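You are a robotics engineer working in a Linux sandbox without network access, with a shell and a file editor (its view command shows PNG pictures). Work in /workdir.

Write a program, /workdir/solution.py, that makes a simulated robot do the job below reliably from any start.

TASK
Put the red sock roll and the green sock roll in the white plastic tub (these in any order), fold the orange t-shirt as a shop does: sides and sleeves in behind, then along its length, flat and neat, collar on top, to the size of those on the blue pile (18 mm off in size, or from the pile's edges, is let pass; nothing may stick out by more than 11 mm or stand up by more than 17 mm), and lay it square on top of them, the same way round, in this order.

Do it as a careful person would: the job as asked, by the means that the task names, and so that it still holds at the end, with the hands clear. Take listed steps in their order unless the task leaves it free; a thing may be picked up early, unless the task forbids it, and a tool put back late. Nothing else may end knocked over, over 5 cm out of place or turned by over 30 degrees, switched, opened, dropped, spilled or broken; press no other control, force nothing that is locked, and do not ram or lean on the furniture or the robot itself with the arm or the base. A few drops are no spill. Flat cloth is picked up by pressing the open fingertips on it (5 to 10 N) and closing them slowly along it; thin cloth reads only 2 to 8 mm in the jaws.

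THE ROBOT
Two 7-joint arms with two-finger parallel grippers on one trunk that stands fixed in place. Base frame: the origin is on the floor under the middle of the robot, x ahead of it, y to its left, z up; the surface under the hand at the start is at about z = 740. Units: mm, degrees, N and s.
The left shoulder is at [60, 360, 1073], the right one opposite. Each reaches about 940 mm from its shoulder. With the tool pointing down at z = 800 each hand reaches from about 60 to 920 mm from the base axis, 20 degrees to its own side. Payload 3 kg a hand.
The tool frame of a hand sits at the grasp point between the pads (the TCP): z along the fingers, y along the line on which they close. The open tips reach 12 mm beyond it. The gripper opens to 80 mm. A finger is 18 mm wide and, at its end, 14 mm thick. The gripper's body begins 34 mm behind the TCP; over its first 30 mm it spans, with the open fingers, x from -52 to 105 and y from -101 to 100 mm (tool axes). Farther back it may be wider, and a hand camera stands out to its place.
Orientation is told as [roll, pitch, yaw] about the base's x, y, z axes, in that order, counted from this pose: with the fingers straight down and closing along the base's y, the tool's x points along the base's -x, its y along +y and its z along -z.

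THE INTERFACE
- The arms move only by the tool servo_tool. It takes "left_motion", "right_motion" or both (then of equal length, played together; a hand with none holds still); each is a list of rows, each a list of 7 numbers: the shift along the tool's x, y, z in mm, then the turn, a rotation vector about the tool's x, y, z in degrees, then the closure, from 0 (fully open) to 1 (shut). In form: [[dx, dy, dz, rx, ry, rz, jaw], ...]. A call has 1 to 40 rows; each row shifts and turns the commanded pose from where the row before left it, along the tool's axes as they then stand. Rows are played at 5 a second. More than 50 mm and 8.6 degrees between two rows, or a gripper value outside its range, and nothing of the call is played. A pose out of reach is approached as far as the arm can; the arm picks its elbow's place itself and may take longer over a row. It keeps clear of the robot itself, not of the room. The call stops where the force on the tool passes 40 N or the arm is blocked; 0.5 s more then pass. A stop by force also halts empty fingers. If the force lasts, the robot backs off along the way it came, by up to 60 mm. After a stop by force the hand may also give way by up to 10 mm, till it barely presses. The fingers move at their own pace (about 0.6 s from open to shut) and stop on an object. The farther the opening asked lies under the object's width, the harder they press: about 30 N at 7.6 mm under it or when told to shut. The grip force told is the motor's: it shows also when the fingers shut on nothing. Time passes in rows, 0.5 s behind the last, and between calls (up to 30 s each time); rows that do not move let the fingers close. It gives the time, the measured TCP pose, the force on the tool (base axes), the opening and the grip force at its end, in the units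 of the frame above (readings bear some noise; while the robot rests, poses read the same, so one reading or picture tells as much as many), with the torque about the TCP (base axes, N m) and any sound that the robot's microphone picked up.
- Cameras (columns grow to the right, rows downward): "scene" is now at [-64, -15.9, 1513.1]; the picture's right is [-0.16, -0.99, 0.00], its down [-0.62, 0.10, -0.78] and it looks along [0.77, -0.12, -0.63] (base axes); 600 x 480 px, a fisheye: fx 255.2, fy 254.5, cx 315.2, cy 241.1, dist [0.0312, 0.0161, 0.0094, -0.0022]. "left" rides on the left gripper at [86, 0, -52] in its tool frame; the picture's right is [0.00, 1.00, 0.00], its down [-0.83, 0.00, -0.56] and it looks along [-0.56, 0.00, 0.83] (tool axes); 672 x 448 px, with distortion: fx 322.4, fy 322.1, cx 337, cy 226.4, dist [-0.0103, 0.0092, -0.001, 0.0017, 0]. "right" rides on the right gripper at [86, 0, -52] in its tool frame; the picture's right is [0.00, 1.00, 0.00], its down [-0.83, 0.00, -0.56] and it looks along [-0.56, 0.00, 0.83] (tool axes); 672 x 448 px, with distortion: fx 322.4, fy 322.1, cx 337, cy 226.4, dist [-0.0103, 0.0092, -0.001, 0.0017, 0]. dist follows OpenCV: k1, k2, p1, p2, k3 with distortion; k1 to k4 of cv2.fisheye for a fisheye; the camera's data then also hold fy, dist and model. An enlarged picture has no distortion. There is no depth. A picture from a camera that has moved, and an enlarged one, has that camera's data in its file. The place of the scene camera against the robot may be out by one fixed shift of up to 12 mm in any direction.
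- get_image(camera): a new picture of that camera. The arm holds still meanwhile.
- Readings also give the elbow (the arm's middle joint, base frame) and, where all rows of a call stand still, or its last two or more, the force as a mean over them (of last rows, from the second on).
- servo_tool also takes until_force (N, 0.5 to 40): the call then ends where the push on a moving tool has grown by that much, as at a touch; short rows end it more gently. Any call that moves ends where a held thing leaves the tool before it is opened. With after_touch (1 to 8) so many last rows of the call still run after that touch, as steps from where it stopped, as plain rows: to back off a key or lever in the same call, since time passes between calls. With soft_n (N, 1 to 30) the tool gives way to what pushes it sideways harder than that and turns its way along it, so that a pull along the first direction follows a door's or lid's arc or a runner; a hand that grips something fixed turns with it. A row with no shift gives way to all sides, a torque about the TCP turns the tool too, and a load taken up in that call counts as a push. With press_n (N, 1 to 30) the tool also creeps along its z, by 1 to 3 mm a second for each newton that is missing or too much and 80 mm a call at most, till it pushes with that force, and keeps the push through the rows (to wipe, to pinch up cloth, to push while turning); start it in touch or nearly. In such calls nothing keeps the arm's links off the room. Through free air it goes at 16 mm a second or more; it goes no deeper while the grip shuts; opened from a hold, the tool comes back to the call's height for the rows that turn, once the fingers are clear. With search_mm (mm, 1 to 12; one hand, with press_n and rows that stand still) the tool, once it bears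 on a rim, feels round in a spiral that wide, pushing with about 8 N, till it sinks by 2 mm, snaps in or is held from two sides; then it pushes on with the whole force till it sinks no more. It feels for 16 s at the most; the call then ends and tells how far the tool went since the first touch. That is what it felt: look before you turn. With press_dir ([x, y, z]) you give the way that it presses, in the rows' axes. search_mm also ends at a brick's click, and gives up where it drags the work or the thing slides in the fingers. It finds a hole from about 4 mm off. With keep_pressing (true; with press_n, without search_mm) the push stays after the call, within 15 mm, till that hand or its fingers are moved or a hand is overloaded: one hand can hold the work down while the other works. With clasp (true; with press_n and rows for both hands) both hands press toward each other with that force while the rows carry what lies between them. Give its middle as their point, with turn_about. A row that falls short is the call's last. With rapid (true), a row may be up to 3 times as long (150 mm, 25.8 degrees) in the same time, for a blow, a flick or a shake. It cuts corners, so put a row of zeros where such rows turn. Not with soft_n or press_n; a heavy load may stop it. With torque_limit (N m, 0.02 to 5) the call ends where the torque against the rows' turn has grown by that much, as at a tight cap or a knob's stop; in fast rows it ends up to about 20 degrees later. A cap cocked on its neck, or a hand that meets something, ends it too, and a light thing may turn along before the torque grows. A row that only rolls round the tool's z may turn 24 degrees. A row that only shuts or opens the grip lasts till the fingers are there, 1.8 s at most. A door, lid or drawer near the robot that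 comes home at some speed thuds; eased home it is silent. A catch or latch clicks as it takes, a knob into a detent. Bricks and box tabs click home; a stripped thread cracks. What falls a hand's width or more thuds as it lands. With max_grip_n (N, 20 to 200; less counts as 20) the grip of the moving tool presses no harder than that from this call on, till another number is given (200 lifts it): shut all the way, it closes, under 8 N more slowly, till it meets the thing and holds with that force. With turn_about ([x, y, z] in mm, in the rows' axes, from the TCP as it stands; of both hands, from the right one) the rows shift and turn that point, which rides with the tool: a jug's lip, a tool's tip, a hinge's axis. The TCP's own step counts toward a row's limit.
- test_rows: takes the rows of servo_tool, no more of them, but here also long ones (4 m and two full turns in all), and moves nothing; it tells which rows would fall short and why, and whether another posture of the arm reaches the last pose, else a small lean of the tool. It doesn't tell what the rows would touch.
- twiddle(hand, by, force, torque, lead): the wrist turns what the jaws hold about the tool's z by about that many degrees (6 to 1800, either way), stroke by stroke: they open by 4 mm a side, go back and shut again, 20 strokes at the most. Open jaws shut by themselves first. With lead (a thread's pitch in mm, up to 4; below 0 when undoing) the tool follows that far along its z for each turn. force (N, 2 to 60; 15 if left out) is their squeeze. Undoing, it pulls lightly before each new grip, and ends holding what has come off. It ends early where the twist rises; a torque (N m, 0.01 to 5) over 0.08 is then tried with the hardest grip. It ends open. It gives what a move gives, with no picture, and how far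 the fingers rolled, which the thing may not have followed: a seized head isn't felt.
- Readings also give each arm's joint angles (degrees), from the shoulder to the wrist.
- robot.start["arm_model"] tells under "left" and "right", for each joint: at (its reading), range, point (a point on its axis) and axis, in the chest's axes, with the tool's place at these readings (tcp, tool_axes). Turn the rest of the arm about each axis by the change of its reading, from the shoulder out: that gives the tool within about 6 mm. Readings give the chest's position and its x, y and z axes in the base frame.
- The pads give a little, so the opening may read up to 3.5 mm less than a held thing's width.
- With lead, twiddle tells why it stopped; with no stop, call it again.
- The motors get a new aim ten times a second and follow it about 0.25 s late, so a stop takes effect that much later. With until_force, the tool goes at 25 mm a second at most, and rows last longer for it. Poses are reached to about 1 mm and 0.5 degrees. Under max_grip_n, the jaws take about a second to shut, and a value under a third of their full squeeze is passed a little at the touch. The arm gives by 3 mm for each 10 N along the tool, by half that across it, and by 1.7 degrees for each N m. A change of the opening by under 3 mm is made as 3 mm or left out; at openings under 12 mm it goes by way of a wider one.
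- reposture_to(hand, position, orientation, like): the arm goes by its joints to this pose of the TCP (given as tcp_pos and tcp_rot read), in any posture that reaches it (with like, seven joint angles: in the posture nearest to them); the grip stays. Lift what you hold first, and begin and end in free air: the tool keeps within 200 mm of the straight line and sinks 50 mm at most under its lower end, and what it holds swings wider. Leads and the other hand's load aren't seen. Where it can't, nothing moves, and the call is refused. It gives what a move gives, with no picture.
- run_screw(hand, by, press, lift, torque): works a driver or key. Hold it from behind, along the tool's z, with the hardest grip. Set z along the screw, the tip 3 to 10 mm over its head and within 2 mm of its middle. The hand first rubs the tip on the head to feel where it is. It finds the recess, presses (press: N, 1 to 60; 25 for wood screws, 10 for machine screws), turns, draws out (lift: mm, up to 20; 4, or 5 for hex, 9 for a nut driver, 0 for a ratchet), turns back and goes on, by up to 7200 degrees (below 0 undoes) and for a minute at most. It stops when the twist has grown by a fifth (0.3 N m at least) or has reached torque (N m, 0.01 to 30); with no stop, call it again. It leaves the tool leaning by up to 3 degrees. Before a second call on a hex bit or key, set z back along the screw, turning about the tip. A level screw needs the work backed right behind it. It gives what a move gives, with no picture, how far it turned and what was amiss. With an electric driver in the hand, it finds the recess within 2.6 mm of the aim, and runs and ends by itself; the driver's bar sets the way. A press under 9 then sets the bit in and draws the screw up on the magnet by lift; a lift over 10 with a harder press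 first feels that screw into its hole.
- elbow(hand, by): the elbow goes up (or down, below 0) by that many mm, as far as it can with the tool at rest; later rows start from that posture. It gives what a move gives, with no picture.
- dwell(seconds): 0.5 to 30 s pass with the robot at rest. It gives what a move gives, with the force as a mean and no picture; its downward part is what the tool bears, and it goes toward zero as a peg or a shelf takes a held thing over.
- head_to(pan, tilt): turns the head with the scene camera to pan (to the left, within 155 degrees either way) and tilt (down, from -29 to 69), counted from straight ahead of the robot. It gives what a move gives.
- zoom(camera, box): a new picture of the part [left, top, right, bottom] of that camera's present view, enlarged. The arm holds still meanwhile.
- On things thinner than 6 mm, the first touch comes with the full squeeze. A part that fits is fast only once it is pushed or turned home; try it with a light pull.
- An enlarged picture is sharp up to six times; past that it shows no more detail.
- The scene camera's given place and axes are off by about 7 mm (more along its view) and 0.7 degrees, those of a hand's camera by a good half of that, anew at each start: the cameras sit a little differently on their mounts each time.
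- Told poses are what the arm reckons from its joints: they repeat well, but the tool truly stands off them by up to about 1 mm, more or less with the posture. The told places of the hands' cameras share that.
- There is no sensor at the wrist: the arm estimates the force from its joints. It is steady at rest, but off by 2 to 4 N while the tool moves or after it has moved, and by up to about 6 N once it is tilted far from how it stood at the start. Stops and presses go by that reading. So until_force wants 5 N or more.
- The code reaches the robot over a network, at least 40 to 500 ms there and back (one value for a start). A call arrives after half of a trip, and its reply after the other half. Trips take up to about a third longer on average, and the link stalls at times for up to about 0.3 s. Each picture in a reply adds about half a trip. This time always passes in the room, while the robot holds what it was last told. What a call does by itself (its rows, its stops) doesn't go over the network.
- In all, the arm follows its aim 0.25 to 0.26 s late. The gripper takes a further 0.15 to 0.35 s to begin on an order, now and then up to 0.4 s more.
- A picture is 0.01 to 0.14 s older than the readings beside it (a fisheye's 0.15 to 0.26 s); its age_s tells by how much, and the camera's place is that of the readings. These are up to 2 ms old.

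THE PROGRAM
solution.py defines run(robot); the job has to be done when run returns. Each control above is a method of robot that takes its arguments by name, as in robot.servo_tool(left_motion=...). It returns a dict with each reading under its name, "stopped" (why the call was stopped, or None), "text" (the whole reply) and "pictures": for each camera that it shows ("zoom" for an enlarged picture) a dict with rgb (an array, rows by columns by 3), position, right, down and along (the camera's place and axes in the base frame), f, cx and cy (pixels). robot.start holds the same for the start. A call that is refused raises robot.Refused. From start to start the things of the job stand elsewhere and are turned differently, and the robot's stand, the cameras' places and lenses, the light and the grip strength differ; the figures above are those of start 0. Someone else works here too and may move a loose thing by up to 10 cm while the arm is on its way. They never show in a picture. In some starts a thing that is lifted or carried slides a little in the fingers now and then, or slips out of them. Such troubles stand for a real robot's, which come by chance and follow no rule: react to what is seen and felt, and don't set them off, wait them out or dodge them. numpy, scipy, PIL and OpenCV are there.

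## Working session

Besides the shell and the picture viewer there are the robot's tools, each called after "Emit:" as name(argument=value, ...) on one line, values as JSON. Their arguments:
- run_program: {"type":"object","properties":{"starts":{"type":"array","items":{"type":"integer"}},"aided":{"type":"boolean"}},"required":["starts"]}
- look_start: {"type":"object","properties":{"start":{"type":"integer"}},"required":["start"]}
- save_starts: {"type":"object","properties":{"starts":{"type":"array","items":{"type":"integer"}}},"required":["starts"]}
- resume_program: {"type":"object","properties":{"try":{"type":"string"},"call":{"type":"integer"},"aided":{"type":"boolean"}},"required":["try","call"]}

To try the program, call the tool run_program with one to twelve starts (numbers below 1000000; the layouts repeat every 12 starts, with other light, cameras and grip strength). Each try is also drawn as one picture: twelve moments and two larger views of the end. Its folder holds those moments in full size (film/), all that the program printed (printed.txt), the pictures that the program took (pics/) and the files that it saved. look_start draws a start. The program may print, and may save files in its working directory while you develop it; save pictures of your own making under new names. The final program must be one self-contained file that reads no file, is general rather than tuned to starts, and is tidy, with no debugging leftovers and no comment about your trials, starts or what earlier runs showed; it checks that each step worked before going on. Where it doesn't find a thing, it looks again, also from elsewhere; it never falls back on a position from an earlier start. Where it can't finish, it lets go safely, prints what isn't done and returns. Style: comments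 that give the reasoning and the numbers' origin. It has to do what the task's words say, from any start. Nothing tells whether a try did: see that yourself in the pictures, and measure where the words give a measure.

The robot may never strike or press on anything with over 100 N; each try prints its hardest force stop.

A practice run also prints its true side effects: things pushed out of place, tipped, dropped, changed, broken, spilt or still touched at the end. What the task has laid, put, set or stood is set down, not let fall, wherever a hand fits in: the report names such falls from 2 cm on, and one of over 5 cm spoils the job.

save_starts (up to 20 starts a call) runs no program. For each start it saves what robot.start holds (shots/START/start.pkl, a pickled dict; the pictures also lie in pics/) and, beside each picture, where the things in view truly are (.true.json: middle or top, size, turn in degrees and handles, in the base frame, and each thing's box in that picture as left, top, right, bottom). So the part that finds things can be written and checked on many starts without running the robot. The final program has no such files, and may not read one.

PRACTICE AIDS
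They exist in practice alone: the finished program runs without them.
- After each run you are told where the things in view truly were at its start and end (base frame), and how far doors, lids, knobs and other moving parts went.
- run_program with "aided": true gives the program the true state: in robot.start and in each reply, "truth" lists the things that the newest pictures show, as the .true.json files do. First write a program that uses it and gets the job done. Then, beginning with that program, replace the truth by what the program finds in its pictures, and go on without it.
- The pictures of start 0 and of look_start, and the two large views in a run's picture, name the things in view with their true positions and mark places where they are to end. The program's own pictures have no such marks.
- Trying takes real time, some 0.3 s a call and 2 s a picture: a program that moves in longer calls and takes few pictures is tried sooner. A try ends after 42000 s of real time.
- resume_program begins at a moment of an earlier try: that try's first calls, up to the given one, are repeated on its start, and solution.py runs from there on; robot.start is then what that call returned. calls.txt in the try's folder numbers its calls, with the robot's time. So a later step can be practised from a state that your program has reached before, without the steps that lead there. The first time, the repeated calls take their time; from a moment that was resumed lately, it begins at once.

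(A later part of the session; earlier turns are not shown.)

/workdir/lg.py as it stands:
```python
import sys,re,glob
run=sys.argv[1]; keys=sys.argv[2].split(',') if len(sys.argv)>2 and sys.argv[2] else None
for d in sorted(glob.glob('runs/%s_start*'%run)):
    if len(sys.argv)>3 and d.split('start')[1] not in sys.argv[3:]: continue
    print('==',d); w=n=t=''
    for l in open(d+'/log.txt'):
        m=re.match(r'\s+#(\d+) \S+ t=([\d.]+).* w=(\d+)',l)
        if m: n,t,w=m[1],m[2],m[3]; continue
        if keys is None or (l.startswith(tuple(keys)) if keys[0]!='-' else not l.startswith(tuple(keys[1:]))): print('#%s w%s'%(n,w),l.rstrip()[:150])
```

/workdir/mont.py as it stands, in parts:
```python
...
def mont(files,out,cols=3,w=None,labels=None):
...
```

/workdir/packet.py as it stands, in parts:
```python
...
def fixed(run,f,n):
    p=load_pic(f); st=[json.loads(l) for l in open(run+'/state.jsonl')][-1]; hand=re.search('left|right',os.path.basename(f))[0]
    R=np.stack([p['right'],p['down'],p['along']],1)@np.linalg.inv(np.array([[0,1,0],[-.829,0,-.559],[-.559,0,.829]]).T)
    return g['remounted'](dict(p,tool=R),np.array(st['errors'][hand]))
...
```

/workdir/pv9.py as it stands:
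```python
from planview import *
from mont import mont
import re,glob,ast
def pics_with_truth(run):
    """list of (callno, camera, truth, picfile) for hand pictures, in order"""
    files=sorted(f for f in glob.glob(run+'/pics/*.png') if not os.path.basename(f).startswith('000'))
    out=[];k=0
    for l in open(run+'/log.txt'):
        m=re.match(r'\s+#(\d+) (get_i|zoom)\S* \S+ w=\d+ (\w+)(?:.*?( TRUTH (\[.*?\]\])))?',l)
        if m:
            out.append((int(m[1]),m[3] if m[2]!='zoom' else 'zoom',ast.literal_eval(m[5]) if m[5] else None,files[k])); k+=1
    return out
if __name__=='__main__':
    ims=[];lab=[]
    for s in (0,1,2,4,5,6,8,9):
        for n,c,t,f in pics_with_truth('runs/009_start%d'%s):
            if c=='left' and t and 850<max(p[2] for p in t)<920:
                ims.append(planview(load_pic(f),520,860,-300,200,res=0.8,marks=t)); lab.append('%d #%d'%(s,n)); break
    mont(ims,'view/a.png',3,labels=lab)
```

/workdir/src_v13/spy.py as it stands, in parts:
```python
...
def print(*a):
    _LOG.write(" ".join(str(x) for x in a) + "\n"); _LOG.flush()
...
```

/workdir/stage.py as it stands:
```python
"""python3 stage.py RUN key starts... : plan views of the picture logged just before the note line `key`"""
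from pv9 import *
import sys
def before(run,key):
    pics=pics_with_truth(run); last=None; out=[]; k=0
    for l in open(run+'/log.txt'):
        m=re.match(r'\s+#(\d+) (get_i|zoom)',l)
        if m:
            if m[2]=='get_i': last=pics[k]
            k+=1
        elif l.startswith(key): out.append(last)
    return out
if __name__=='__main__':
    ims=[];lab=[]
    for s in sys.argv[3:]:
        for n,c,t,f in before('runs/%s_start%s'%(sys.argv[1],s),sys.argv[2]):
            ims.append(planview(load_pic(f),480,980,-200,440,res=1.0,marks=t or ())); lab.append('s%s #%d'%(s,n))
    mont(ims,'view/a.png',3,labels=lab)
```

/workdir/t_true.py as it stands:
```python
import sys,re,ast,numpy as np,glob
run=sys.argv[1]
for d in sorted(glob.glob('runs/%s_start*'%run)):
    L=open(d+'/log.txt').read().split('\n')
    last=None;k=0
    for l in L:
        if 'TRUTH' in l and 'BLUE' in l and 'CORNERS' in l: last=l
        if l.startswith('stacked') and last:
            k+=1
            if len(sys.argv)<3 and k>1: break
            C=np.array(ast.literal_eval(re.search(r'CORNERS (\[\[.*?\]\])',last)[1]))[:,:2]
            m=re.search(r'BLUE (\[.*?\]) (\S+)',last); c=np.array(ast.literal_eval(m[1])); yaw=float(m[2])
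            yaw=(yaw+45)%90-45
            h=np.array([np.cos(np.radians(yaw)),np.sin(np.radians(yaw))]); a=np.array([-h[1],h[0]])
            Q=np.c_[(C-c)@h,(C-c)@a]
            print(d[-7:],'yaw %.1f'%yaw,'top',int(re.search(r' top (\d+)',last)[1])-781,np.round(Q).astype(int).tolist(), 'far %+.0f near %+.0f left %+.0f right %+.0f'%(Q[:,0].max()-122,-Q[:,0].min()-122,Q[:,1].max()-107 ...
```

```bash
cd /workdir; python3 lg.py 027 "stereo,pat ,square,neat,The shirt" 24 26 27 28 29 30 32 33 34 35 | cut -c1-130; python3 t_true.py 027 all | cut -c1-150
```

```text
== runs/027_start24
#117 w4310 The shirt is taken up again: FORCED at fold_in_half
#199 w9562 neat [[660.5 125.5] 92.0 263x233] 241.814 212.815 17.81 13.505
#236 w10745 neat [[ 686.  -202.4] 0.5 241x231] 217.654 214.654 21.193 15.361
#236 w10745 The shirt is taken up again: the folded shirt's edges are not straight
#292 w15286 The shirt is taken up again: the shirt does not lie open
== runs/027_start26
#139 w5090 neat [[654.9 107. ] 90.6 253x213] 238.382 210.073 11.06 8.227
#175 w6372 neat [[ 687.8 -197. ] -0.6 232x213] 226.886 208.426 3.18 8.445
#175 w6372 square [16.0, 16.0, -11.0, -5.0] -6.503 0.099
#181 w6395 stereo 0.976 [17.0, 24.0, 30.0, 35.0, 54.0, 70.0] [100.0, -79.0]
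#181 w6395 pat 70.0 [105.0, -82.0]
#185 w6577 pat 39.0 [-84.0, -59.0]
#189 w6748 pat 34.0 [-28.0, 84.0]
#193 w6926 pat 32.0 [-88.0, 3.0]
#203 w7130 stereo 0.984 [16.0, 22.0, 27.0, 29.0, 41.0, 48.0] [96.0, -89.0]
#203 w7130 pat 48.0 [103.0, -88.0]
#207 w7324 pat 43.0 [94.0, 93.0]
#211 w7542 pat 31.0 [108.0, -34.0]
#221 w7754 stereo 0.987 [17.0, 22.0, 27.0, 30.0, 32.0, 77.0] [-108.0, 57.0]
#221 w7754 pat 77.0 [-108.0, 58.0]
#225 w7913 pat 71.0 [106.0, -78.0]
#235 w8094 stereo 0.984 [14.0, 22.0, 26.0, 29.0, 31.0, 70.0] [106.0, -76.0]
#235 w8094 The shirt is taken up again: a part of the folded shirt stands up
== runs/027_start27
#125 w4652 neat [[657.5 110. ] 92.7 248x217] 237.332 212.002 9.075 6.403
#161 w6522 neat [[ 684.9 -208.5] 2.5 236x221] 230.607 214.49 4.362 19.214
#161 w6522 square [4.0, 10.0, -5.0, 2.0] -2.219 0.099
#167 w6537 stereo 0.991 [17.0, 22.0, 28.0, 34.0, 37.0, 46.0] [102.0, -65.0]
#167 w6537 pat 46.0 [106.0, -75.0]
#171 w6719 pat 38.0 [71.0, 68.0]
#175 w6902 pat 35.0 [-54.0, 71.0]
#179 w7101 pat 31.0 [-85.0, -86.0]
#189 w7307 stereo 0.994 [16.0, 20.0, 23.0, 25.0, 28.0, 29.0] [60.0, -73.0]
#191 w7314 neat [[ 686.4 -208.2] 1.5 238x217] 231.236 212.907 5.426 14.817
#191 w7314 square [7.0, 10.0, -5.0, 2.0] -3.256 0.098
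#206 w7733 stereo 0.995 [14.0, 19.0, 22.0, 25.0, 63.0, 63.0] [96.0, -58.0]
#206 w7733 pat 63.0 [103.0, -55.0]
#216 w7917 stereo 0.998 [16.0, 20.0, 23.0, 26.0, 29.0, 58.0] [98.0, -59.0]
#216 w7917 The shirt is taken up again: a part of the folded shirt stands up
#278 w11941 The shirt is taken up again: the far side is not folded as it should be
== runs/027_start28
#105 w4220 The shirt is taken up again: FORCED at fold_in_half
#183 w8272 neat [[654.4 111.3] 90.6 250x209] 238.175 206.387 8.625 4.984
#220 w9536 neat [[ 678.3 -210.6] 5.4 245x212] 240.312 209.665 3.271 10.417
#220 w9536 square [4.0, 3.0, -0.0, -4.0] 0.541 0.096
#226 w9552 stereo 0.99 [15.0, 23.0, 32.0, 37.0, 71.0, 79.0] [101.0, 5.0]
#226 w9552 pat 79.0 [105.0, 4.0]
#230 w9705 pat 71.0 [100.0, -94.0]
#234 w9855 pat 40.0 [-56.0, 82.0]
#238 w10057 pat 36.0 [-92.0, 36.0]
#248 w10264 stereo 0.987 [14.0, 21.0, 27.0, 32.0, 34.0, 72.0] [96.0, -95.0]
#248 w10264 pat 72.0 [98.0, -94.0]
#252 w10415 pat 35.0 [-40.0, -77.0]
#256 w10627 pat 33.0 [-75.0, -60.0]
#260 w10928 pat 32.0 [-12.0, 88.0]
#270 w11141 stereo 0.995 [14.0, 20.0, 24.0, 27.0, 30.0, 69.0] [100.0, -95.0]
#270 w11141 pat 69.0 [105.0, -92.0]
#280 w11309 stereo 0.993 [16.0, 22.0, 25.0, 29.0, 32.0, 79.0] [102.0, 7.0]
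#280 w11309 The shirt is taken up again: a part of the folded shirt stands up
#339 w15527 The shirt is taken up again: the shirt does not lie open
== runs/027_start29
#132 w4918 neat [[657.7 111.3] 90.7 247x209] 233.116 206.479 11.258 6.822
#168 w6127 neat [[ 684.1 -201.2] 4.6 242x213] 238.941 205.957 5.861 12.769
#168 w6127 square [5.0, 5.0, -3.0, -6.0] -0.037 0.1
#174 w6140 stereo 0.984 [17.0, 26.0, 32.0, 36.0, 54.0, 78.0] [102.0, 31.0]
#174 w6140 pat 78.0 [105.0, 28.0]
#178 w6313 pat 57.0 [94.0, -94.0]
#182 w6490 pat 37.0 [-53.0, 67.0]
#186 w6701 pat 37.0 [71.0, 91.0]
#196 w6878 stereo 0.986 [19.0, 25.0, 29.0, 33.0, 36.0, 52.0] [99.0, -95.0]
#196 w6878 pat 52.0 [104.0, -92.0]
#200 w7015 pat 41.0 [106.0, 53.0]
#204 w7185 pat 36.0 [-78.0, 91.0]
#208 w7358 pat 36.0 [-60.0, -49.0]
#218 w7561 stereo 0.984 [19.0, 24.0, 26.0, 29.0, 34.0, 76.0] [107.0, 18.0]
#218 w7561 pat 76.0 [107.0, 18.0]
#222 w7718 pat 51.0 [104.0, -93.0]
#232 w7897 stereo 0.991 [19.0, 24.0, 27.0, 29.0, 32.0, 79.0] [-109.0, -95.0]
#232 w7897 The shirt is taken up again: a part of the folded shirt stands up
#331 w14056 neat [[662.5 109.5] 90.0 253x208] 241.5 205.5 9.0 7.5
#367 w15656 neat [[ 686.1 -209.5] -0.7 241x212] 229.2 207.642 9.525 10.275
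#367 w15656 square [12.0, 7.0, -4.0, -4.0] -4.025 0.09
#373 w15684 stereo 0.987 [16.0, 27.0, 35.0, 40.0, 43.0, 44.0] [-23.0, 23.0]
#373 w15684 pat 44.0 [-18.0, 25.0]
#377 w16107 pat 41.0 [-56.0, -27.0]
#381 w16300 pat 38.0 [-94.0, -71.0]
#385 w16485 pat 37.0 [-62.0, 71.0]
== runs/027_start30
#154 w5280 neat [[649.6 119. ] 91.1 249x213] 235.743 208.266 9.838 6.46
#190 w6544 neat [[ 697.8 -195. ] 0.0 234x212] 231.75 207.0 3.0 6.0
#190 w6544 square [10.0, 12.0, -7.0, -3.0] -4.086 0.093
#196 w6569 stereo 0.993 [15.0, 25.0, 29.0, 31.0, 35.0, 36.0] [4.0, 22.0]
#196 w6569 pat 36.0 [9.0, 28.0]
#200 w6797 pat 33.0 [-91.0, -67.0]
#204 w6993 pat 33.0 [-41.0, 90.0]
#208 w7192 pat 32.0 [70.0, -86.0]
#218 w7395 stereo 0.999 [14.0, 21.0, 24.0, 26.0, 27.0, 54.0] [105.0, -49.0]
#218 w7395 pat 54.0 [107.0, -47.0]
#222 w7578 pat 32.0 [-75.0, -95.0]
#232 w7772 stereo 0.998 [14.0, 21.0, 24.0, 26.0, 27.0, 29.0] [-84.0, 92.0]
#234 w7780 neat [[ 697.8 -194.2] 0.0 237x210] 234.75 207.0 3.0 7.5
#234 w7780 square [12.0, 11.0, -6.0, -4.0] -4.086 0.093
#241 w7804 stereo 0.999 [14.0, 20.0, 23.0, 25.0, 27.0, 27.0] [-87.0, 68.0]
#243 w7811 neat [[ 697.5 -195.2] -0.8 237x209] 234.634 207.272 1.26 8.562
#243 w7811 square [10.0, 12.0, -6.0, -4.0] -4.881 0.092
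== runs/027_start32
#133 w5618 neat [[654.7 106.9] 91.9 251x210] 242.786 206.188 6.532 10.321
#169 w7001 neat [[ 715.  -209.2] 0.0 232x213] 226.5 208.5 4.5 13.5
#169 w7001 square [26.0, 5.0, -32.0, -5.0] -2.559 0.095
#169 w7001 The shirt is taken up again: the shirt does not lie square on the pile
#256 w11768 neat [[657.5 111.3] 91.7 254x217] 238.376 214.209 11.135 7.431
#292 w13226 neat [[ 686.3 -215.9] 2.6 237x223] 229.518 217.72 6.52 12.435
#292 w13226 square [-2.0, 1.0, -2.0, 8.0] -0.397 0.1
#298 w13242 stereo 0.999 [15.0, 23.0, 30.0, 34.0, 66.0, 68.0] [98.0, -2.0]
#298 w13242 pat 68.0 [103.0, 4.0]
#302 w13419 pat 36.0 [-54.0, 67.0]
#306 w13654 pat 36.0 [90.0, 58.0]
#310 w13988 pat 35.0 [-8.0, 92.0]
#320 w14274 stereo 0.998 [13.0, 23.0, 27.0, 30.0, 32.0, 64.0] [107.0, -11.0]
#320 w14274 pat 64.0 [108.0, -9.0]
#324 w14472 pat 33.0 [-69.0, 93.0]
#328 w14685 pat 32.0 [-77.0, -71.0]
#338 w14919 stereo 0.999 [13.0, 22.0, 24.0, 26.0, 30.0, 61.0] [104.0, -35.0]
#338 w14919 pat 61.0 [106.0, -33.0]
#348 w15117 stereo 1.0 [13.0, 22.0, 24.0, 26.0, 29.0, 63.0] [107.0, -18.0]
#348 w15117 The shirt is taken up again: a part of the folded shirt stands up
== runs/027_start33
#140 w6181 neat [[623.1 131.3] 86.5 248x218] 230.988 213.497 12.568 12.659
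#192 w8650 neat [[ 689.5 -183.8] 0.0 244x213] 234.75 208.5 8.25 21.0
#192 w8650 square [12.0, 13.0, 0.0, -2.0] -4.574 0.064
#198 w8668 stereo 0.936 [19.0, 27.0, 32.0, 41.0, 70.0, 74.0] [104.0, 22.0]
#198 w8668 pat 74.0 [107.0, 22.0]
#202 w8843 pat 70.0 [-106.0, -93.0]
#206 w9056 pat 68.0 [105.0, -40.0]
#210 w9253 pat 58.0 [45.0, 45.0]
#220 w9469 stereo 1.0 [19.0, 25.0, 29.0, 32.0, 34.0, 71.0] [-108.0, -95.0]
#220 w9469 pat 71.0 [-106.0, -92.0]
#224 w9664 pat 70.0 [106.0, -22.0]
#228 w9864 pat 34.0 [-52.0, 73.0]
#232 w10065 pat 33.0 [61.0, -55.0]
#242 w10301 stereo 1.0 [18.0, 22.0, 25.0, 28.0, 30.0, 76.0] [102.0, 31.0]
#242 w10301 pat 76.0 [104.0, 30.0]
#246 w10529 pat 71.0 [-106.0, -92.0]
#256 w10752 stereo 0.997 [18.0, 22.0, 25.0, 27.0, 30.0, 30.0] [-5.0, 23.0]
#256 w10752 The shirt is taken up again: FORCED at pat_flat
== runs/027_start34
#286 w6514 neat [[637.3 125.9] 86.9 250x207] 232.325 201.782 15.484 18.46
#322 w7892 neat [[ 676.1 -185.1] -2.7 247x209] 240.729 205.198 4.495 10.559
#322 w7892 square [10.0, 7.0, 3.0, -4.0] -5.542 0.1
#328 w7905 stereo 0.989 [9.0, 15.0, 20.0, 23.0, 28.0, 79.0] [-108.0, -91.0]
#328 w7905 pat 79.0 [-104.0, -91.0]
#332 w8050 pat 79.0 [106.0, -42.0]
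#342 w8237 stereo 0.982 [13.0, 20.0, 24.0, 30.0, 34.0, 79.0] [-104.0, -92.0]
#342 w8237 pat 79.0 [-103.0, -92.0]
#346 w8410 pat 77.0 [106.0, -40.0]
#350 w8530 pat 43.0 [54.0, 94.0]
#354 w8666 pat 32.0 [-67.0, 90.0]
#364 w8844 stereo 0.993 [9.0, 17.0, 21.0, 23.0, 25.0, 26.0] [-51.0, -30.0]
#366 w8851 neat [[ 677.9 -182.8] -1.0 251x210] 240.957 205.509 9.215 11.159
#366 w8851 square [14.0, 9.0, 3.0, -5.0] -3.787 0.1
#381 w9172 stereo 1.0 [10.0, 18.0, 22.0, 25.0, 27.0, 65.0] [105.0, 66.0]
#381 w9172 pat 65.0 [106.0, 65.0]
#391 w9332 stereo 0.776 [5.0, 14.0, 18.0, 20.0, 64.0, 73.0] [12.0, -27.0]
#391 w9332 The shirt is taken up again: a part of the folded shirt stands up
== runs/027_start35
#143 w4827 neat [[664.5 113.1] 90.8 244x222] 234.369 215.703 8.65 6.595
#179 w6192 neat [[ 680.3 -200.2] 5.4 243x222] 239.778 218.009 2.053 14.688
#179 w6192 square [4.0, 6.0, -2.0, 2.0] -0.201 0.083
#185 w6212 stereo 0.988 [13.0, 19.0, 22.0, 28.0, 32.0, 75.0] [102.0, 92.0]
#185 w6212 pat 75.0 [105.0, 91.0]
#189 w6394 pat 71.0 [106.0, -52.0]
#193 w6557 pat 33.0 [-57.0, 85.0]
#203 w6763 stereo 1.0 [11.0, 17.0, 20.0, 23.0, 25.0, 70.0] [108.0, -56.0]
#203 w6763 pat 70.0 [108.0, -54.0]
#213 w6933 stereo 1.0 [11.0, 17.0, 20.0, 23.0, 26.0, 71.0] [104.0, -53.0]
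#213 w6933 pat 71.0 [106.0, -53.0]
#223 w7106 stereo 1.0 [11.0, 17.0, 20.0, 23.0, 25.0, 73.0] [106.0, -36.0]
#223 w7106 The shirt is taken up again: a part of the folded shirt stands up
start24 yaw 4.0 top 54 [[130, 75], [-104, 110], [-116, -113], [90, -100]] far +8 near -6 left +3 right +6
start26 yaw 7.0 top 46 [[142, 83], [-83, 130], [-105, -78], [116, -96]] far +20 near -17 left +23 right -12
start27 yaw 5.0 top 41 [[128, 83], [-102, 114], [-116, -101], [110, -113]] far +6 near -6 left +7 right +5
start27 yaw 5.0 top 39 [[129, 83], [-105, 114], [-117, -100], [109, -114]] far +7 near -5 left +6 right +6
start28 yaw 4.0 top 44 [[119, 100], [-115, 101], [-110, -104], [124, -85]] far +2 near -7 left -6 right -4
start29 yaw 5.0 top 40 [[121, 89], [-110, 110], [-108, -102], [115, -81]] far -1 near -12 left +2 right -6
start29 yaw 3.0 top 43 [[-91, 109], [-113, -93], [112, -97], [133, 89]] far +11 near -9 left +1 right -11
start30 yaw 3.0 top 37 [[134, 83], [-97, 113], [-112, -90], [117, -93]] far +12 near -10 left +6 right -14
start30 yaw 3.0 top 30 [[132, 82], [-98, 113], [-115, -88], [118, -101]] far +10 near -7 left +6 right -6
start30 yaw 3.0 top 30 [[132, 82], [-98, 113], [-115, -88], [118, -101]] far +10 near -7 left +6 right -6
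start32 yaw 3.0 top 41 [[145, 80], [-72, 109], [-88, -92], [127, -93]] far +23 near -34 left +1 right -15
start32 yaw 3.0 top 41 [[116, 85], [-120, 96], [-117, -109], [109, -98]] far -6 near -2 left -11 right +2
start33 yaw 5.0 top 65 [[132, 65], [-98, 120], [-121, -91], [102, -103]] far +10 near -1 left +12 right -4
start34 yaw 3.0 top 39 [[-109, 117], [-125, -87], [113, -103], [130, 74]] far +8 near +3 left +9 right -4
start34 yaw 3.0 top 33 [[-111, 116], [-126, -87], [113, -103], [130, 76]] far +8 near +4 left +8 right -4
start35 yaw 5.0 top 32 [[117, 95], [-115, 106], [-116, -110], [118, -103]] far -4 near -6 left -1 right +3
```

```bash
cd /workdir; grep -n "" runs/027_start34/log.txt | sed -n '22,100p' | sed 's/ e\[[^]]*\]//g; s/ q\[[^]]*\]//g; s/TRUTH.*//' | cut -c1-200
```

```text
22:  #21 servo t=36.0(+2.6) w=132 9r  R[676 -94 876][ 0 12 67] w80.0 F[0 0 1] 
23:  #22 get_i t=36.0(+0.0) w=134 right BLUE [677.0, -334.0] -90.0
24:sock [[ 652.3 -139.2] 68.2 68x39] [[ 773.9 -128.7] 73.1 77x50] [655.0, -134.0, 755.0, 68.0, -5.0, -13.0, 76.0] 1.0
25:  #23 servo t=37.7(+1.7) w=140 2r  R[ 655 -132  816][ 0 14 68] w76.0 F[-2 -1  0] 
26:  #24 servo t=40.3(+2.6) w=147 5r until_force R[ 655 -130  766][ 0 14 68] w76.0 F[-1 -1  2] 
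27:  #25 servo t=41.9(+1.6) w=154 1r  R[ 656 -130  767][ 0 14 68] w28.8 F[0 0 1] 
28:  #26 servo t=43.3(+1.4) w=162 4r  R[ 656 -131  866][ 0 14 68] w28.5 F[ 0 -1  0] 
29:  #27 servo t=46.9(+3.6) w=181 15r  R[ 784 -265 1062][   0   25 -173] w28.3 F[-2 -2 -1] 
30:  #28 get_i t=46.9(+0.0) w=182 right BLUE [677.0, -334.0] -90.0
31:  #29 servo t=49.3(+2.4) w=194 8r  R[ 885 -214  819][  0  26 178] w28.3 F[ 0 -1  0] 
32:  #30 servo t=52.1(+2.8) w=209 6r until_force R[ 886 -214  773][  0  26 178] w28.3 F[0 0 1] stopped in row 6 (right hand): the force on the tool changed by as much as was asked; the commanded pose 
33:  #31 servo t=53.3(+1.2) w=214 1r  R[ 886 -214  773][  0  26 178] w60.3 F[0 0 0] 
34:  #32 servo t=54.6(+1.3) w=219 4r  R[ 886 -215  865][  0  26 178] w60.3 F[ 0 -2  0] 
35:  #33 servo t=56.3(+1.7) w=225 5r  R[ 784 -267 1061][   0   25 -173] w80.0 F[ 0 -2 -1] 
36:  #34 get_i t=56.3(+0.0) w=227 right BLUE [677.0, -334.0] -90.0
37:  #35 servo t=61.8(+5.5) w=244 23r  R[ 673 -330 1116][0 8 0] w80.0 F[1 0 1] 
38:  #36 get_i t=61.8(+0.0) w=246 right BLUE [677.0, -334.0] -90.0
39:  #37 servo t=64.6(+2.8) w=254 10r  R[785 -80 877][-3 10 75] w80.0 F[-1 -1  0] 
40:  #38 get_i t=64.6(+0.0) w=255 right BLUE [677.0, -334.0] -90.0
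41:sock [[ 773.6 -128.7] 74.1 69x40] [[ 907.1 -211.7] -14.0 84x38] [775.0, -123.0, 755.0, 74.0, -4.0, -13.0, 76.0] 1.0
42:  #39 servo t=66.4(+1.8) w=262 2r  R[ 776 -120  816][ 0 14 74] w76.0 F[ 0 -1  2] 
43:  #40 servo t=68.9(+2.5) w=271 5r until_force R[ 776 -120  767][ 0 14 74] w76.0 F[0 0 2] 
44:  #41 servo t=70.3(+1.4) w=276 1r  R[ 776 -120  767][ 0 14 74] w0.0 F[ 0 -1  1] 
45:  #42 servo t=71.6(+1.3) w=281 4r  R[ 777 -121  866][ 0 14 74] w0.0 F[ 0  0 -1] 
46:  #43 servo t=75.0(+3.4) w=292 14r  R[ 783 -264 1061][   0   25 -172] w80.0 F[ 0 -1 -1] 
47:  #44 get_i t=75.0(+0.0) w=294 right BLUE [677.0, -334.0] -90.0
48:  #45 servo t=80.5(+5.5) w=310 23r  R[ 671 -130 1116][ 0 -1 -1] w80.0 F[ 0 -1  0] 
49:  #46 get_i t=80.5(+0.0) w=312 right BLUE [677.0, -334.0] -90.0
50:  #47 servo t=84.1(+3.6) w=322 13r  R[878 -56 874][-22 -16  60] w80.0 F[-1  1 -1] 
51:  #48 get_i t=84.1(+0.0) w=323 right BLUE [677.0, -334.0] -90.0
52:  #49 servo t=86.7(+2.6) w=330 8r  R[ 667  -99 1114][  0 -14   0] w80.0 F[-1 -2 -1] 
53:  #50 get_i t=86.7(+0.0) w=332 right BLUE [677.0, -334.0] -90.0
54:  #51 servo t=90.3(+3.6) w=343 13r  R[877 -56 874][-22 -16  61] w80.0 F[ 0 -1 -1] 
55:  #52 get_i t=90.3(+0.0) w=344 right BLUE [677.0, -334.0] -90.0
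56:  #53 servo t=92.9(+2.6) w=352 8r  R[ 667  -98 1115][  0 -14   0] w80.0 F[ 0 -1  0] 
57:  #54 get_i t=92.9(+0.0) w=354 right BLUE [677.0, -334.0] -90.0
58:  #55 servo t=96.5(+3.6) w=365 13r  R[879 -57 875][-22 -16  61] w80.0 F[ 1 -2 -2] 
59:  #56 get_i t=96.5(+0.0) w=366 right BLUE [677.0, -334.0] -90.0
60:  #57 servo t=99.0(+2.5) w=375 8r  R[ 666  -98 1114][  0 -14   0] w80.0 F[ 0 -1  0] 
61:  #58 get_i t=99.0(+0.0) w=377 right BLUE [677.0, -334.0] -90.0
62:  #59 servo t=102.4(+3.4) w=386 13r  R[877 -55 877][-22 -16  61] w80.0 F[ 0 -1  0] 
63:  #60 get_i t=102.4(+0.0) w=387 right BLUE [677.0, -334.0] -90.0
64:  #61 servo t=105.0(+2.6) w=394 8r  R[ 666  -99 1113][  0 -14   0] w80.0 F[ 0  0 -1] 
65:  #62 get_i t=105.0(+0.0) w=396 right BLUE [677.0, -334.0] -90.0
66:  #63 servo t=108.5(+3.5) w=406 13r  R[877 -54 876][-22 -16  61] w80.0 F[ 0 -1 -1] 
67:  #64 get_i t=108.5(+0.0) w=407 right BLUE [677.0, -334.0] -90.0
68:  #65 servo t=111.1(+2.6) w=414 8r  R[ 667  -99 1114][  0 -14   0] w80.0 F[0 0 0] 
69:  #66 get_i t=111.1(+0.0) w=416 right BLUE [677.0, -334.0] -90.0
70:  #67 servo t=116.6(+5.5) w=432 23r  R[ 786 -266 1062][   0   25 -172] w80.0 F[ 0 -3 -1] 
71:  #68 get_i t=116.6(+0.0) w=433 right BLUE [677.0, -334.0] -90.0
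72:  #69 servo t=122.1(+5.5) w=450 23r  R[ 667  -98 1115][  0 -14   0] w80.0 F[-1 -2  0] 
73:  #70 get_i t=122.1(+0.0) w=451 right BLUE [677.0, -334.0] -90.0
74:  #71 servo t=125.5(+3.4) w=462 12r  R[879 -56 876][-23 -16  62] w80.0 F[ 0 -2 -2] 
75:  #72 get_i t=125.5(+0.0) w=463 right BLUE [677.0, -334.0] -90.0
76:  #73 servo t=128.1(+2.6) w=471 8r  R[ 667  -98 1114][  0 -14   0] w80.0 F[ 0  0 -1] 
77:  #74 get_i t=128.1(+0.0) w=473 right BLUE [677.0, -334.0] -90.0
78:  #75 servo t=131.4(+3.3) w=483 12r  R[880 -59 875][-22 -16  60] w80.0 F[ 1 -1 -1] 
79:  #76 get_i t=131.4(+0.0) w=484 right BLUE [677.0, -334.0] -90.0
80:  #77 servo t=133.8(+2.4) w=492 7r  R[ 667  -99 1114][  0 -14   0] w80.0 F[1 0 0] 
81:  #78 get_i t=133.8(+0.0) w=493 right BLUE [677.0, -334.0] -90.0
82:  #79 servo t=137.0(+3.2) w=505 12r  R[880 -57 876][-22 -16  60] w80.0 F[-1 -2 -2] 
83:  #80 get_i t=137.0(+0.0) w=507 right BLUE [677.0, -334.0] -90.0
84:  #81 servo t=139.4(+2.4) w=514 7r  R[ 666  -99 1113][  0 -14   0] w80.0 F[-1  0  0] 
85:  #82 get_i t=139.4(+0.0) w=516 right BLUE [677.0, -334.0] -90.0
86:  #83 servo t=142.6(+3.2) w=526 12r  R[880 -58 876][-22 -16  60] w80.0 F[ 0 -2  0] 
87:  #84 get_i t=142.6(+0.0) w=527 right BLUE [677.0, -334.0] -90.0
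88:  #85 servo t=145.0(+2.4) w=536 7r  R[ 666 -100 1114][  0 -14   0] w80.0 F[-1 -1  0] 
89:  #86 get_i t=145.0(+0.0) w=537 right BLUE [677.0, -334.0] -90.0
90:  #87 servo t=148.2(+3.2) w=546 12r  R[879 -57 875][-22 -17  59] w80.0 F[-1 -1 -2] 
91:  #88 get_i t=148.2(+0.0) w=548 right BLUE [677.0, -334.0] -90.0
92:  #89 servo t=150.6(+2.4) w=556 7r  R[ 667  -99 1114][  0 -14   0] w80.0 F[ 0 -2  0] 
93:  #90 get_i t=150.6(+0.0) w=557 right BLUE [677.0, -334.0] -90.0
94:  #91 servo t=156.0(+5.4) w=576 23r  R[ 784 -264 1061][   0   25 -172] w80.0 F[ 1 -1  0] 
95:  #92 get_i t=156.0(+0.0) w=577 right BLUE [677.0, -334.0] -90.0
96:  #93 servo t=161.6(+5.6) w=592 23r  R[ 668  -98 1114][  0 -14  -1] w80.0 F[ 0 -1  0] 
97:  #94 get_i t=161.6(+0.0) w=593 right BLUE [677.0, -334.0] -90.0
98:  #95 servo t=164.9(+3.3) w=603 12r  R[878 -56 876][-22 -16  61] w80.0 F[ 0 -1 -1] 
99:  #96 get_i t=164.9(+0.0) w=605 right BLUE [677.0, -334.0] -90.0
100:  #97 servo t=167.3(+2.4) w=613 8r  R[ 666 -100 1113][  0 -14   0] w80.0 F[ 1  0 -1] 
```

```bash
cd /workdir; cat show.py; grep -n "^sock\|^The sock" runs/027_start34/log.txt | cut -c1-200; ls runs/027_start34/pics | head -70 | grep png | tr '\n' ' '
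```

```text
from pv9 import *
import sys
def show(run,first=0,last=999,cols=2,out='view/a.png',res=0.9,box=(470,960,-230,430)):
    ims=[];lab=[]
    for n,c,t,f in pics_with_truth('runs/'+run):
        if not first<=n<=last: continue
        if c in('zoom','scene'):
            im=Image.open(f).convert('RGB'); h=int((box[1]-box[0])/res); ims.append(np.array(im.resize((int(im.width*h/im.height),h))))
        else: ims.append(planview(load_pic(f),*box,res=res,marks=t or ()))
        lab.append('%s #%d %s'%(run,n,c))
    return ims,lab
if __name__=='__main__':
    ims,lab=show(sys.argv[1],*map(int,sys.argv[2:4])); mont(ims,'view/a.png',3 if len(ims)>4 else 2,labels=lab)
24:sock [[ 652.3 -139.2] 68.2 68x39] [[ 773.9 -128.7] 73.1 77x50] [655.0, -134.0, 755.0, 68.0, -5.0, -13.0, 76.0] 1.0
41:sock [[ 773.6 -128.7] 74.1 69x40] [[ 907.1 -211.7] -14.0 84x38] [775.0, -123.0, 755.0, 74.0, -4.0, -13.0, 76.0] 1.0
192:The sock rolls are not both in the tub: the sock rolls are not both in the tub
000_left.png 000_right.png 000_scene.png 003_left.png 006_left.png 008_left.png 011_right.png 013_right.png 016_right.png 019_left.png 020_right.png 022_right.png 024_right.png 027_right.png 034_right.png 042_right.png 045_right.png 047_right.png 055_right.png 058_right.png 060_right.png 063_right.png 065_right.png 068_right.png 070_right.png 073_right.png 075_right.png 078_right.png 080_right.png 083_right.png 085_right.png 088_right.png 090_right.png 092_right.png 095_right.png 
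```

```bash
cd /workdir; cat > t_s34.py <<'E'
from packet import *
run='runs/027_start34'; P={n:f for n,c,t,f in pics_with_truth(run)}
ims=[];lab=[]
for n in (38,44,46,48):
    p=fixed(run,P[n],n); ims.append(p['rgb']); lab.append('#%d'%n); print(n,g['find_box'](p,'green sock roll') and vars(g['find_box'](p,'green sock roll')))
mont(ims,'view/a.png',2,labels=lab)
E
python3 t_s34.py; grep -n "" runs/027_start34/log.txt | sed -n '190,215p' | sed 's/ e\[[^]]*\]//g; s/ q\[[^]]*\]//g; s/TRUTH.*//' | cut -c1-220; grep -h "^sock \[" runs/02[4-7]*/log.txt | wc -l
```

```text
38 {'middle': array([ 773.58496094, -128.70283508]), 'turn': 74.05460357666016, 'length': 68.87535858154297, 'width': 40.235679626464844, 'top': 785.0}
44 {'middle': array([860.63244629, -98.47057343]), 'turn': 57.52880859375, 'length': 69.7215347290039, 'width': 38.88954162597656, 'top': 785.0}
46 {'middle': array([857.35925293, -98.80235291]), 'turn': 57.2647705078125, 'length': 70.35646057128906, 'width': 40.704925537109375, 'top': 785.0}
48 None
190:  #187 servo t=322.6(+5.5) w=1118 23r  R[ 784 -265 1061][   0   25 -172] w80.0 F[-2 -1 -2] 
191:  #188 get_i t=322.6(+0.0) w=1120 right BLUE [677.0, -334.0] -90.0
192:The sock rolls are not both in the tub: the sock rolls are not both in the tub
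193:let_go
194:  #189 servo t=323.7(+1.1) w=1123 1r  L[ 671  350 1115][0 6 0] w80.0 F[ 0  2 -2] R[ 784 -265 1061][   0   25 -173] w80.0 F[-2 -1 -1] 
195:  #190 servo t=325.0(+1.3) w=1127 4r  L[ 670  481 1114][0 6 0] w80.0 F[-1  1 -2] R[ 784 -395 1061][   0   25 -173] w80.0 F[ 0  0 -1] 
196:  #191 repos t=327.1(+2.1) w=1134 left [ 500  540 1043][0 0 0] 
197:  #192 repos t=331.4(+4.3) w=1146 right [ 500 -540 1042][0 0 0] 
198:  #193 servo t=333.8(+2.4) w=1153 5r  L[ 671  412 1114][0 6 0] w80.0 F[ 0  2 -1] 
199:  #194 get_i t=333.8(+0.0) w=1154 left BLUE [677.0, -334.0] -90.0
200:  #195 servo t=338.8(+5.0) w=1259 10r  L[711 405 804][0 0 8] w5.8 F[0 1 0] R[ 500 -540 1042][0 0 0] w80.0 F[ 0 -1  0] 
201:  #196 servo t=346.9(+8.1) w=1598 36r  L[660 206 873][0 0 0] w47.8 F[0 2 0] 
202:  #197 servo t=348.9(+2.0) w=1622 7r  L[ 671  412 1115][0 6 0] w79.8 F[0 2 0] 
203:  #198 get_i t=348.9(+0.0) w=1623 left 
204:  #199 servo t=351.0(+2.1) w=1628 6r  L[542 388 887][0 0 8] w79.8 F[0 0 0] 
205:  #200 servo t=351.9(+0.9) w=1631 2r  L[543 387 852][0 0 9] w79.8 F[0 1 1] 
206:  #201 servo t=355.0(+3.1) w=1637 2r until_force L[544 387 790][0 0 8] w79.8 F[0 0 0] 
207:  #202 servo t=355.9(+0.9) w=1640 2r  L[560 389 790][0 0 8] w79.8 F[ 0  0 -1] 
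208:  #203 servo t=362.7(+6.8) w=1663 31r  L[895 414 790][  1 -16   0] w79.8 F[-3  1  1] 
209:  #204 servo t=363.4(+0.7) w=1665 1r  L[882 414 789][  1 -16   0] w79.8 F[1 0 1] 
210:  #205 servo t=366.0(+2.6) w=1671 9r  L[ 667  413 1115][  0 -14   0] w79.8 F[-1  2  0] 
211:  #206 get_i t=366.0(+0.0) w=1673 left 
212:  #207 servo t=368.8(+2.8) w=1679 6r  R[ 674 -340 1113][ 0 15  0] w80.0 F[-1  0 -1] 
213:  #208 get_i t=368.8(+0.0) w=1680 right 
214:  #209 servo t=370.6(+1.8) w=1684 5r  L[ 500  541 1043][0 0 0] w79.8 F[1 0 0] 
215:  #210 servo t=374.3(+3.7) w=1694 12r  R[ 663 -203  887][ 0 22 94] w80.0 F[-1 -1 -1] 
80
```

View /workdir/view/a.png

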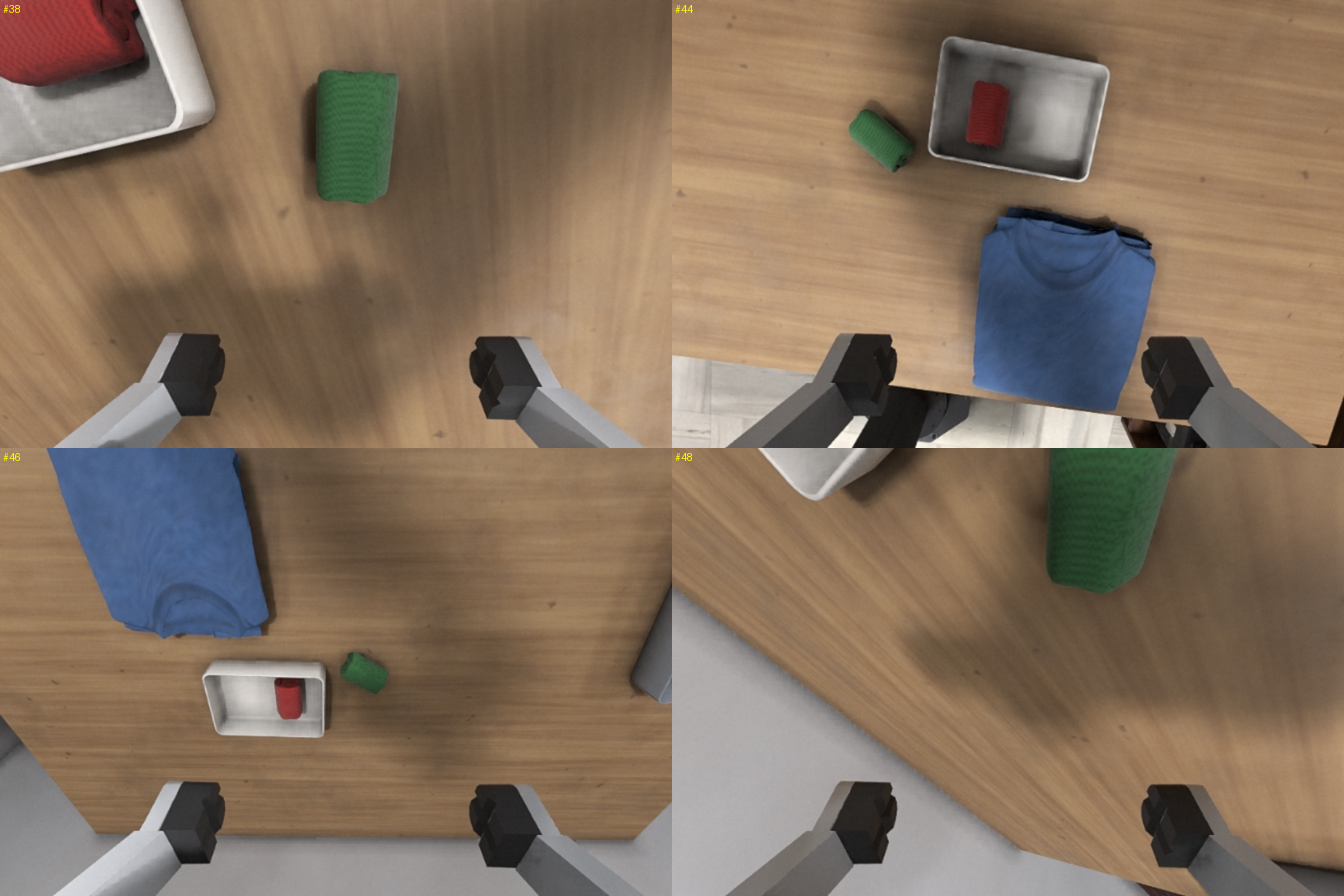

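```bash
cd /workdir; cat pk2.py; python3 pk2.py 027 540 850 -360 -50 0.85 795 26:stacked:0 27:stacked:0 28:stacked:0 29:stacked:0 29:stacked:1 30:stacked:0 32:stacked:0 32:stacked:1 33:stacked:0 34:stacked:0 35:stacked:0 24:stacked:0; python3 lg.py 027 "pile [,packet,laying,behind" | cut -c1-200
```

```text
"""python3 pk2.py RUN x0 x1 y0 y1 res z start:key:index ... : close plans of the picture before a note"""
from stage import *
from packet import fixed, line
run0=sys.argv[1]; x0,x1,y0,y1,res,z=map(float,sys.argv[2:8])
ims=[];lab=[]
for a in sys.argv[8:]:
    s,key,idx=a.split(':'); run='runs/%s_start%s'%(run0,s); b=before(run,key); idx=int(idx)
    if len(b)>idx and b:
        n,c,t,f=b[idx]; tz=re.search(r'top (\d+)',line(run,n))
        ims.append(planview(fixed(run,f,n),x0,x1,y0,y1,z=z,res=res,marks=t or ())); lab.append('%s #%d top %s'%(a,n,tz[1] if tz else ''))
mont(ims,'view/a.png',4 if len(ims)>6 else 3,labels=lab)
== runs/027_start24
#214 w9658 pile [[ 682.9 -199.3] 3.8 232x208] [[ 684.  -200.5] 3.0 232x209] 0.099 0.021
#219 w9688 packet [[659.  126.2] 91.7 263x231] [-113.0, -112.0] [98.0, 102.0] [211.0, 214.0] [[-116.0, 117.0], [-130.0, 121.0], [-116.0, 125.0], [-108.0, 128.0],
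#228 w10242 behind 0.0
#229 w10263 behind 0.0
#229 w10263 laying 125.016 -131.938 205.954 70.454 70.454
== runs/027_start25
== runs/027_start26
#153 w5202 pile [[ 674.7 -208.9] 5.9 231x210] [[ 680.6 -212.8] 3.0 232x210] 0.1 0.022
#158 w5233 packet [[654.6 106.9] 90.8 253x213] [-105.0, -104.0] [106.0, 101.0] [211.0, 205.0] [[-106.0, 122.0], [-122.0, 122.0], [-111.0, 125.0], [-123.0, 123.0]
#167 w5639 behind 0.0
#168 w5655 behind 0.0
#168 w5655 laying 122.544 -124.799 196.343 60.843 60.843
== runs/027_start27
#139 w4748 pile [[ 681.1 -211.8] 4.8 231x208] [[ 684.  -211.7] 3.0 231x207] 0.099 0.025
#144 w4779 packet [[657.3 110. ] 92.8 248x217] [-108.0, -103.0] [100.0, 107.0] [208.0, 209.0] [[-110.0, 120.0], [-117.0, 122.0], [-112.0, 123.0], [-115.0, 119.0]
#153 w5201 behind 0.0
#154 w5212 behind 0.0
#154 w5212 laying 121.74 -127.74 198.48 62.98 62.98
== runs/027_start28
#198 w8375 pile [[ 676.  -213.9] 4.9 232x209] [[ 676.1 -212.2] 3.0 231x208] 0.1 0.042
#203 w8400 packet [[654.4 111.3] 90.6 250x209] [-103.0, -103.0] [103.0, 100.0] [205.0, 203.0] [[-117.0, 117.0], [-123.0, 120.0], [-112.0, 123.0], [-114.0, 120.0]
#212 w8909 behind 0.0
#213 w8921 behind 0.0
#213 w8921 laying 120.863 -129.253 199.116 63.616 63.616
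== runs/027_start29
#146 w5010 pile [[ 680.3 -206.4] 4.6 233x209] [[ 681.6 -207.7] 3.0 232x208] 0.1 0.027
#151 w5045 packet [[658.3 111.3] 90.5 247x210] [-102.0, -103.0] [104.0, 101.0] [206.0, 204.0] [[-105.0, 117.0], [-122.0, 120.0], [-108.0, 122.0], [-116.0, 120.0]
#160 w5600 behind 0.0
#161 w5605 behind 0.0
#161 w5605 laying 120.86 -124.708 194.568 59.068 59.068
#345 w14191 pile [[ 677.1 -213.4] 3.4 232x208] [[ 678.3 -212. ] 3.0 232x208] 0.099 0.028
#350 w14227 packet [[662.5 110.2] 90.0 252x208] [-102.0, -104.0] [104.0, 100.0] [206.0, 204.0] [[-114.0, 122.0], [-123.0, 123.0], [-117.0, 125.0], [-117.0, 122.0]
#359 w14945 behind 0.0
#360 w14950 behind 0.0
#360 w14950 laying 122.043 -128.25 199.293 63.793 63.793
== runs/027_start30
#168 w5379 pile [[ 689.5 -201.2] 4.1 231x205] [[ 685.5 -199.1] 3.0 230x206] 0.1 0.022
#173 w5410 packet [[649.6 119. ] 91.0 249x213] [-106.0, -98.0] [103.0, 102.0] [209.0, 200.0] [[-109.0, 114.0], [-125.0, 117.0], [-111.0, 123.0], [-121.0, 119.0],
#182 w6020 behind 0.0
#183 w6037 behind 0.0
#183 w6037 laying 119.253 -124.922 193.175 57.675 57.675
== runs/027_start31
== runs/027_start32
#147 w5705 pile [[ 686.2 -212.7] 2.6 230x206] [[ 684.  -211.2] 3.0 231x206] 0.1 0.021
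#152 w5732 packet [[654.8 107.8] 92.1 250x210] [-104.0, -100.0] [99.0, 105.0] [204.0, 205.0] [[-109.0, 112.0], [-119.0, 119.0], [-113.0, 123.0], [-115.0, 123.0],
#161 w6177 behind 0.0
#162 w6185 behind 0.0
#162 w6185 laying 123.071 -125.592 197.663 62.163 62.163
#270 w11872 pile [[ 686.4 -212.2] 3.0 232x207] [[ 684.  -209.7] 3.0 231x206] 0.1 0.021
#275 w11904 packet [[656.7 110.8] 91.0 252x218] [-106.0, -106.0] [108.0, 105.0] [213.0, 211.0] [[-108.0, 116.0], [-124.0, 120.0], [-112.0, 126.0], [-120.0, 121.0]
#284 w12409 behind 0.0
#285 w12418 behind 0.0
#285 w12418 laying 122.223 -127.225 198.448 62.948 62.948
== runs/027_start33
#154 w6292 pile [[ 684.1 -189.5] 4.6 231x208] [[ 685.5 -190.2] 3.0 232x209] 0.1 0.022
#159 w6322 packet [[622.8 131.3] 86.6 248x217] [-108.0, -103.0] [106.0, 106.0] [214.0, 209.0] [[-103.0, 109.0], [-110.0, 114.0], [-107.0, 119.0], [-114.0, 123.0]
#168 w6921 behind 0.907
#169 w6959 behind 0.001
#175 w7332 packet [[637.3 107.8] 87.1 235x216] [-107.0, -104.0] [102.0, 108.0] [208.0, 212.0] [[-101.0, 103.0], [-114.0, 108.0], [-105.0, 114.0], [-113.0, 116.0]
#184 w7860 behind 0.0
#185 w7890 behind 0.0
#185 w7890 laying 113.596 -117.448 166.044 30.544 30.544
== runs/027_start34
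#300 w6600 pile [[ 672.9 -191.5] 2.8 229x205] [[ 670.9 -188.9] 3.0 230x207] 0.1 0.021
#305 w6628 packet [[637.7 126. ] 86.6 250x208] [-103.0, -100.0] [96.0, 101.0] [199.0, 201.0] [[-96.0, 118.0], [-115.0, 121.0], [-104.0, 122.0], [-110.0, 123.0], 
#314 w7177 behind 0.0
#315 w7184 behind 0.0
#315 w7184 laying 122.722 -121.995 193.717 58.217 58.217
== runs/027_start35
#157 w4935 pile [[ 677.4 -203. ] 5.6 231x208] [[ 678.8 -204.4] 3.0 231x208] 0.1 0.027
#162 w4962 packet [[664.1 113.5] 90.5 246x219] [-108.0, -104.0] [107.0, 107.0] [215.0, 212.0] [[-112.0, 119.0], [-123.0, 120.0], [-108.0, 121.0], [-121.0, 118.0]
#171 w5400 behind 0.0
#172 w5408 behind 0.0
#172 w5408 laying 119.558 -124.002 192.56 57.06 57.06
```

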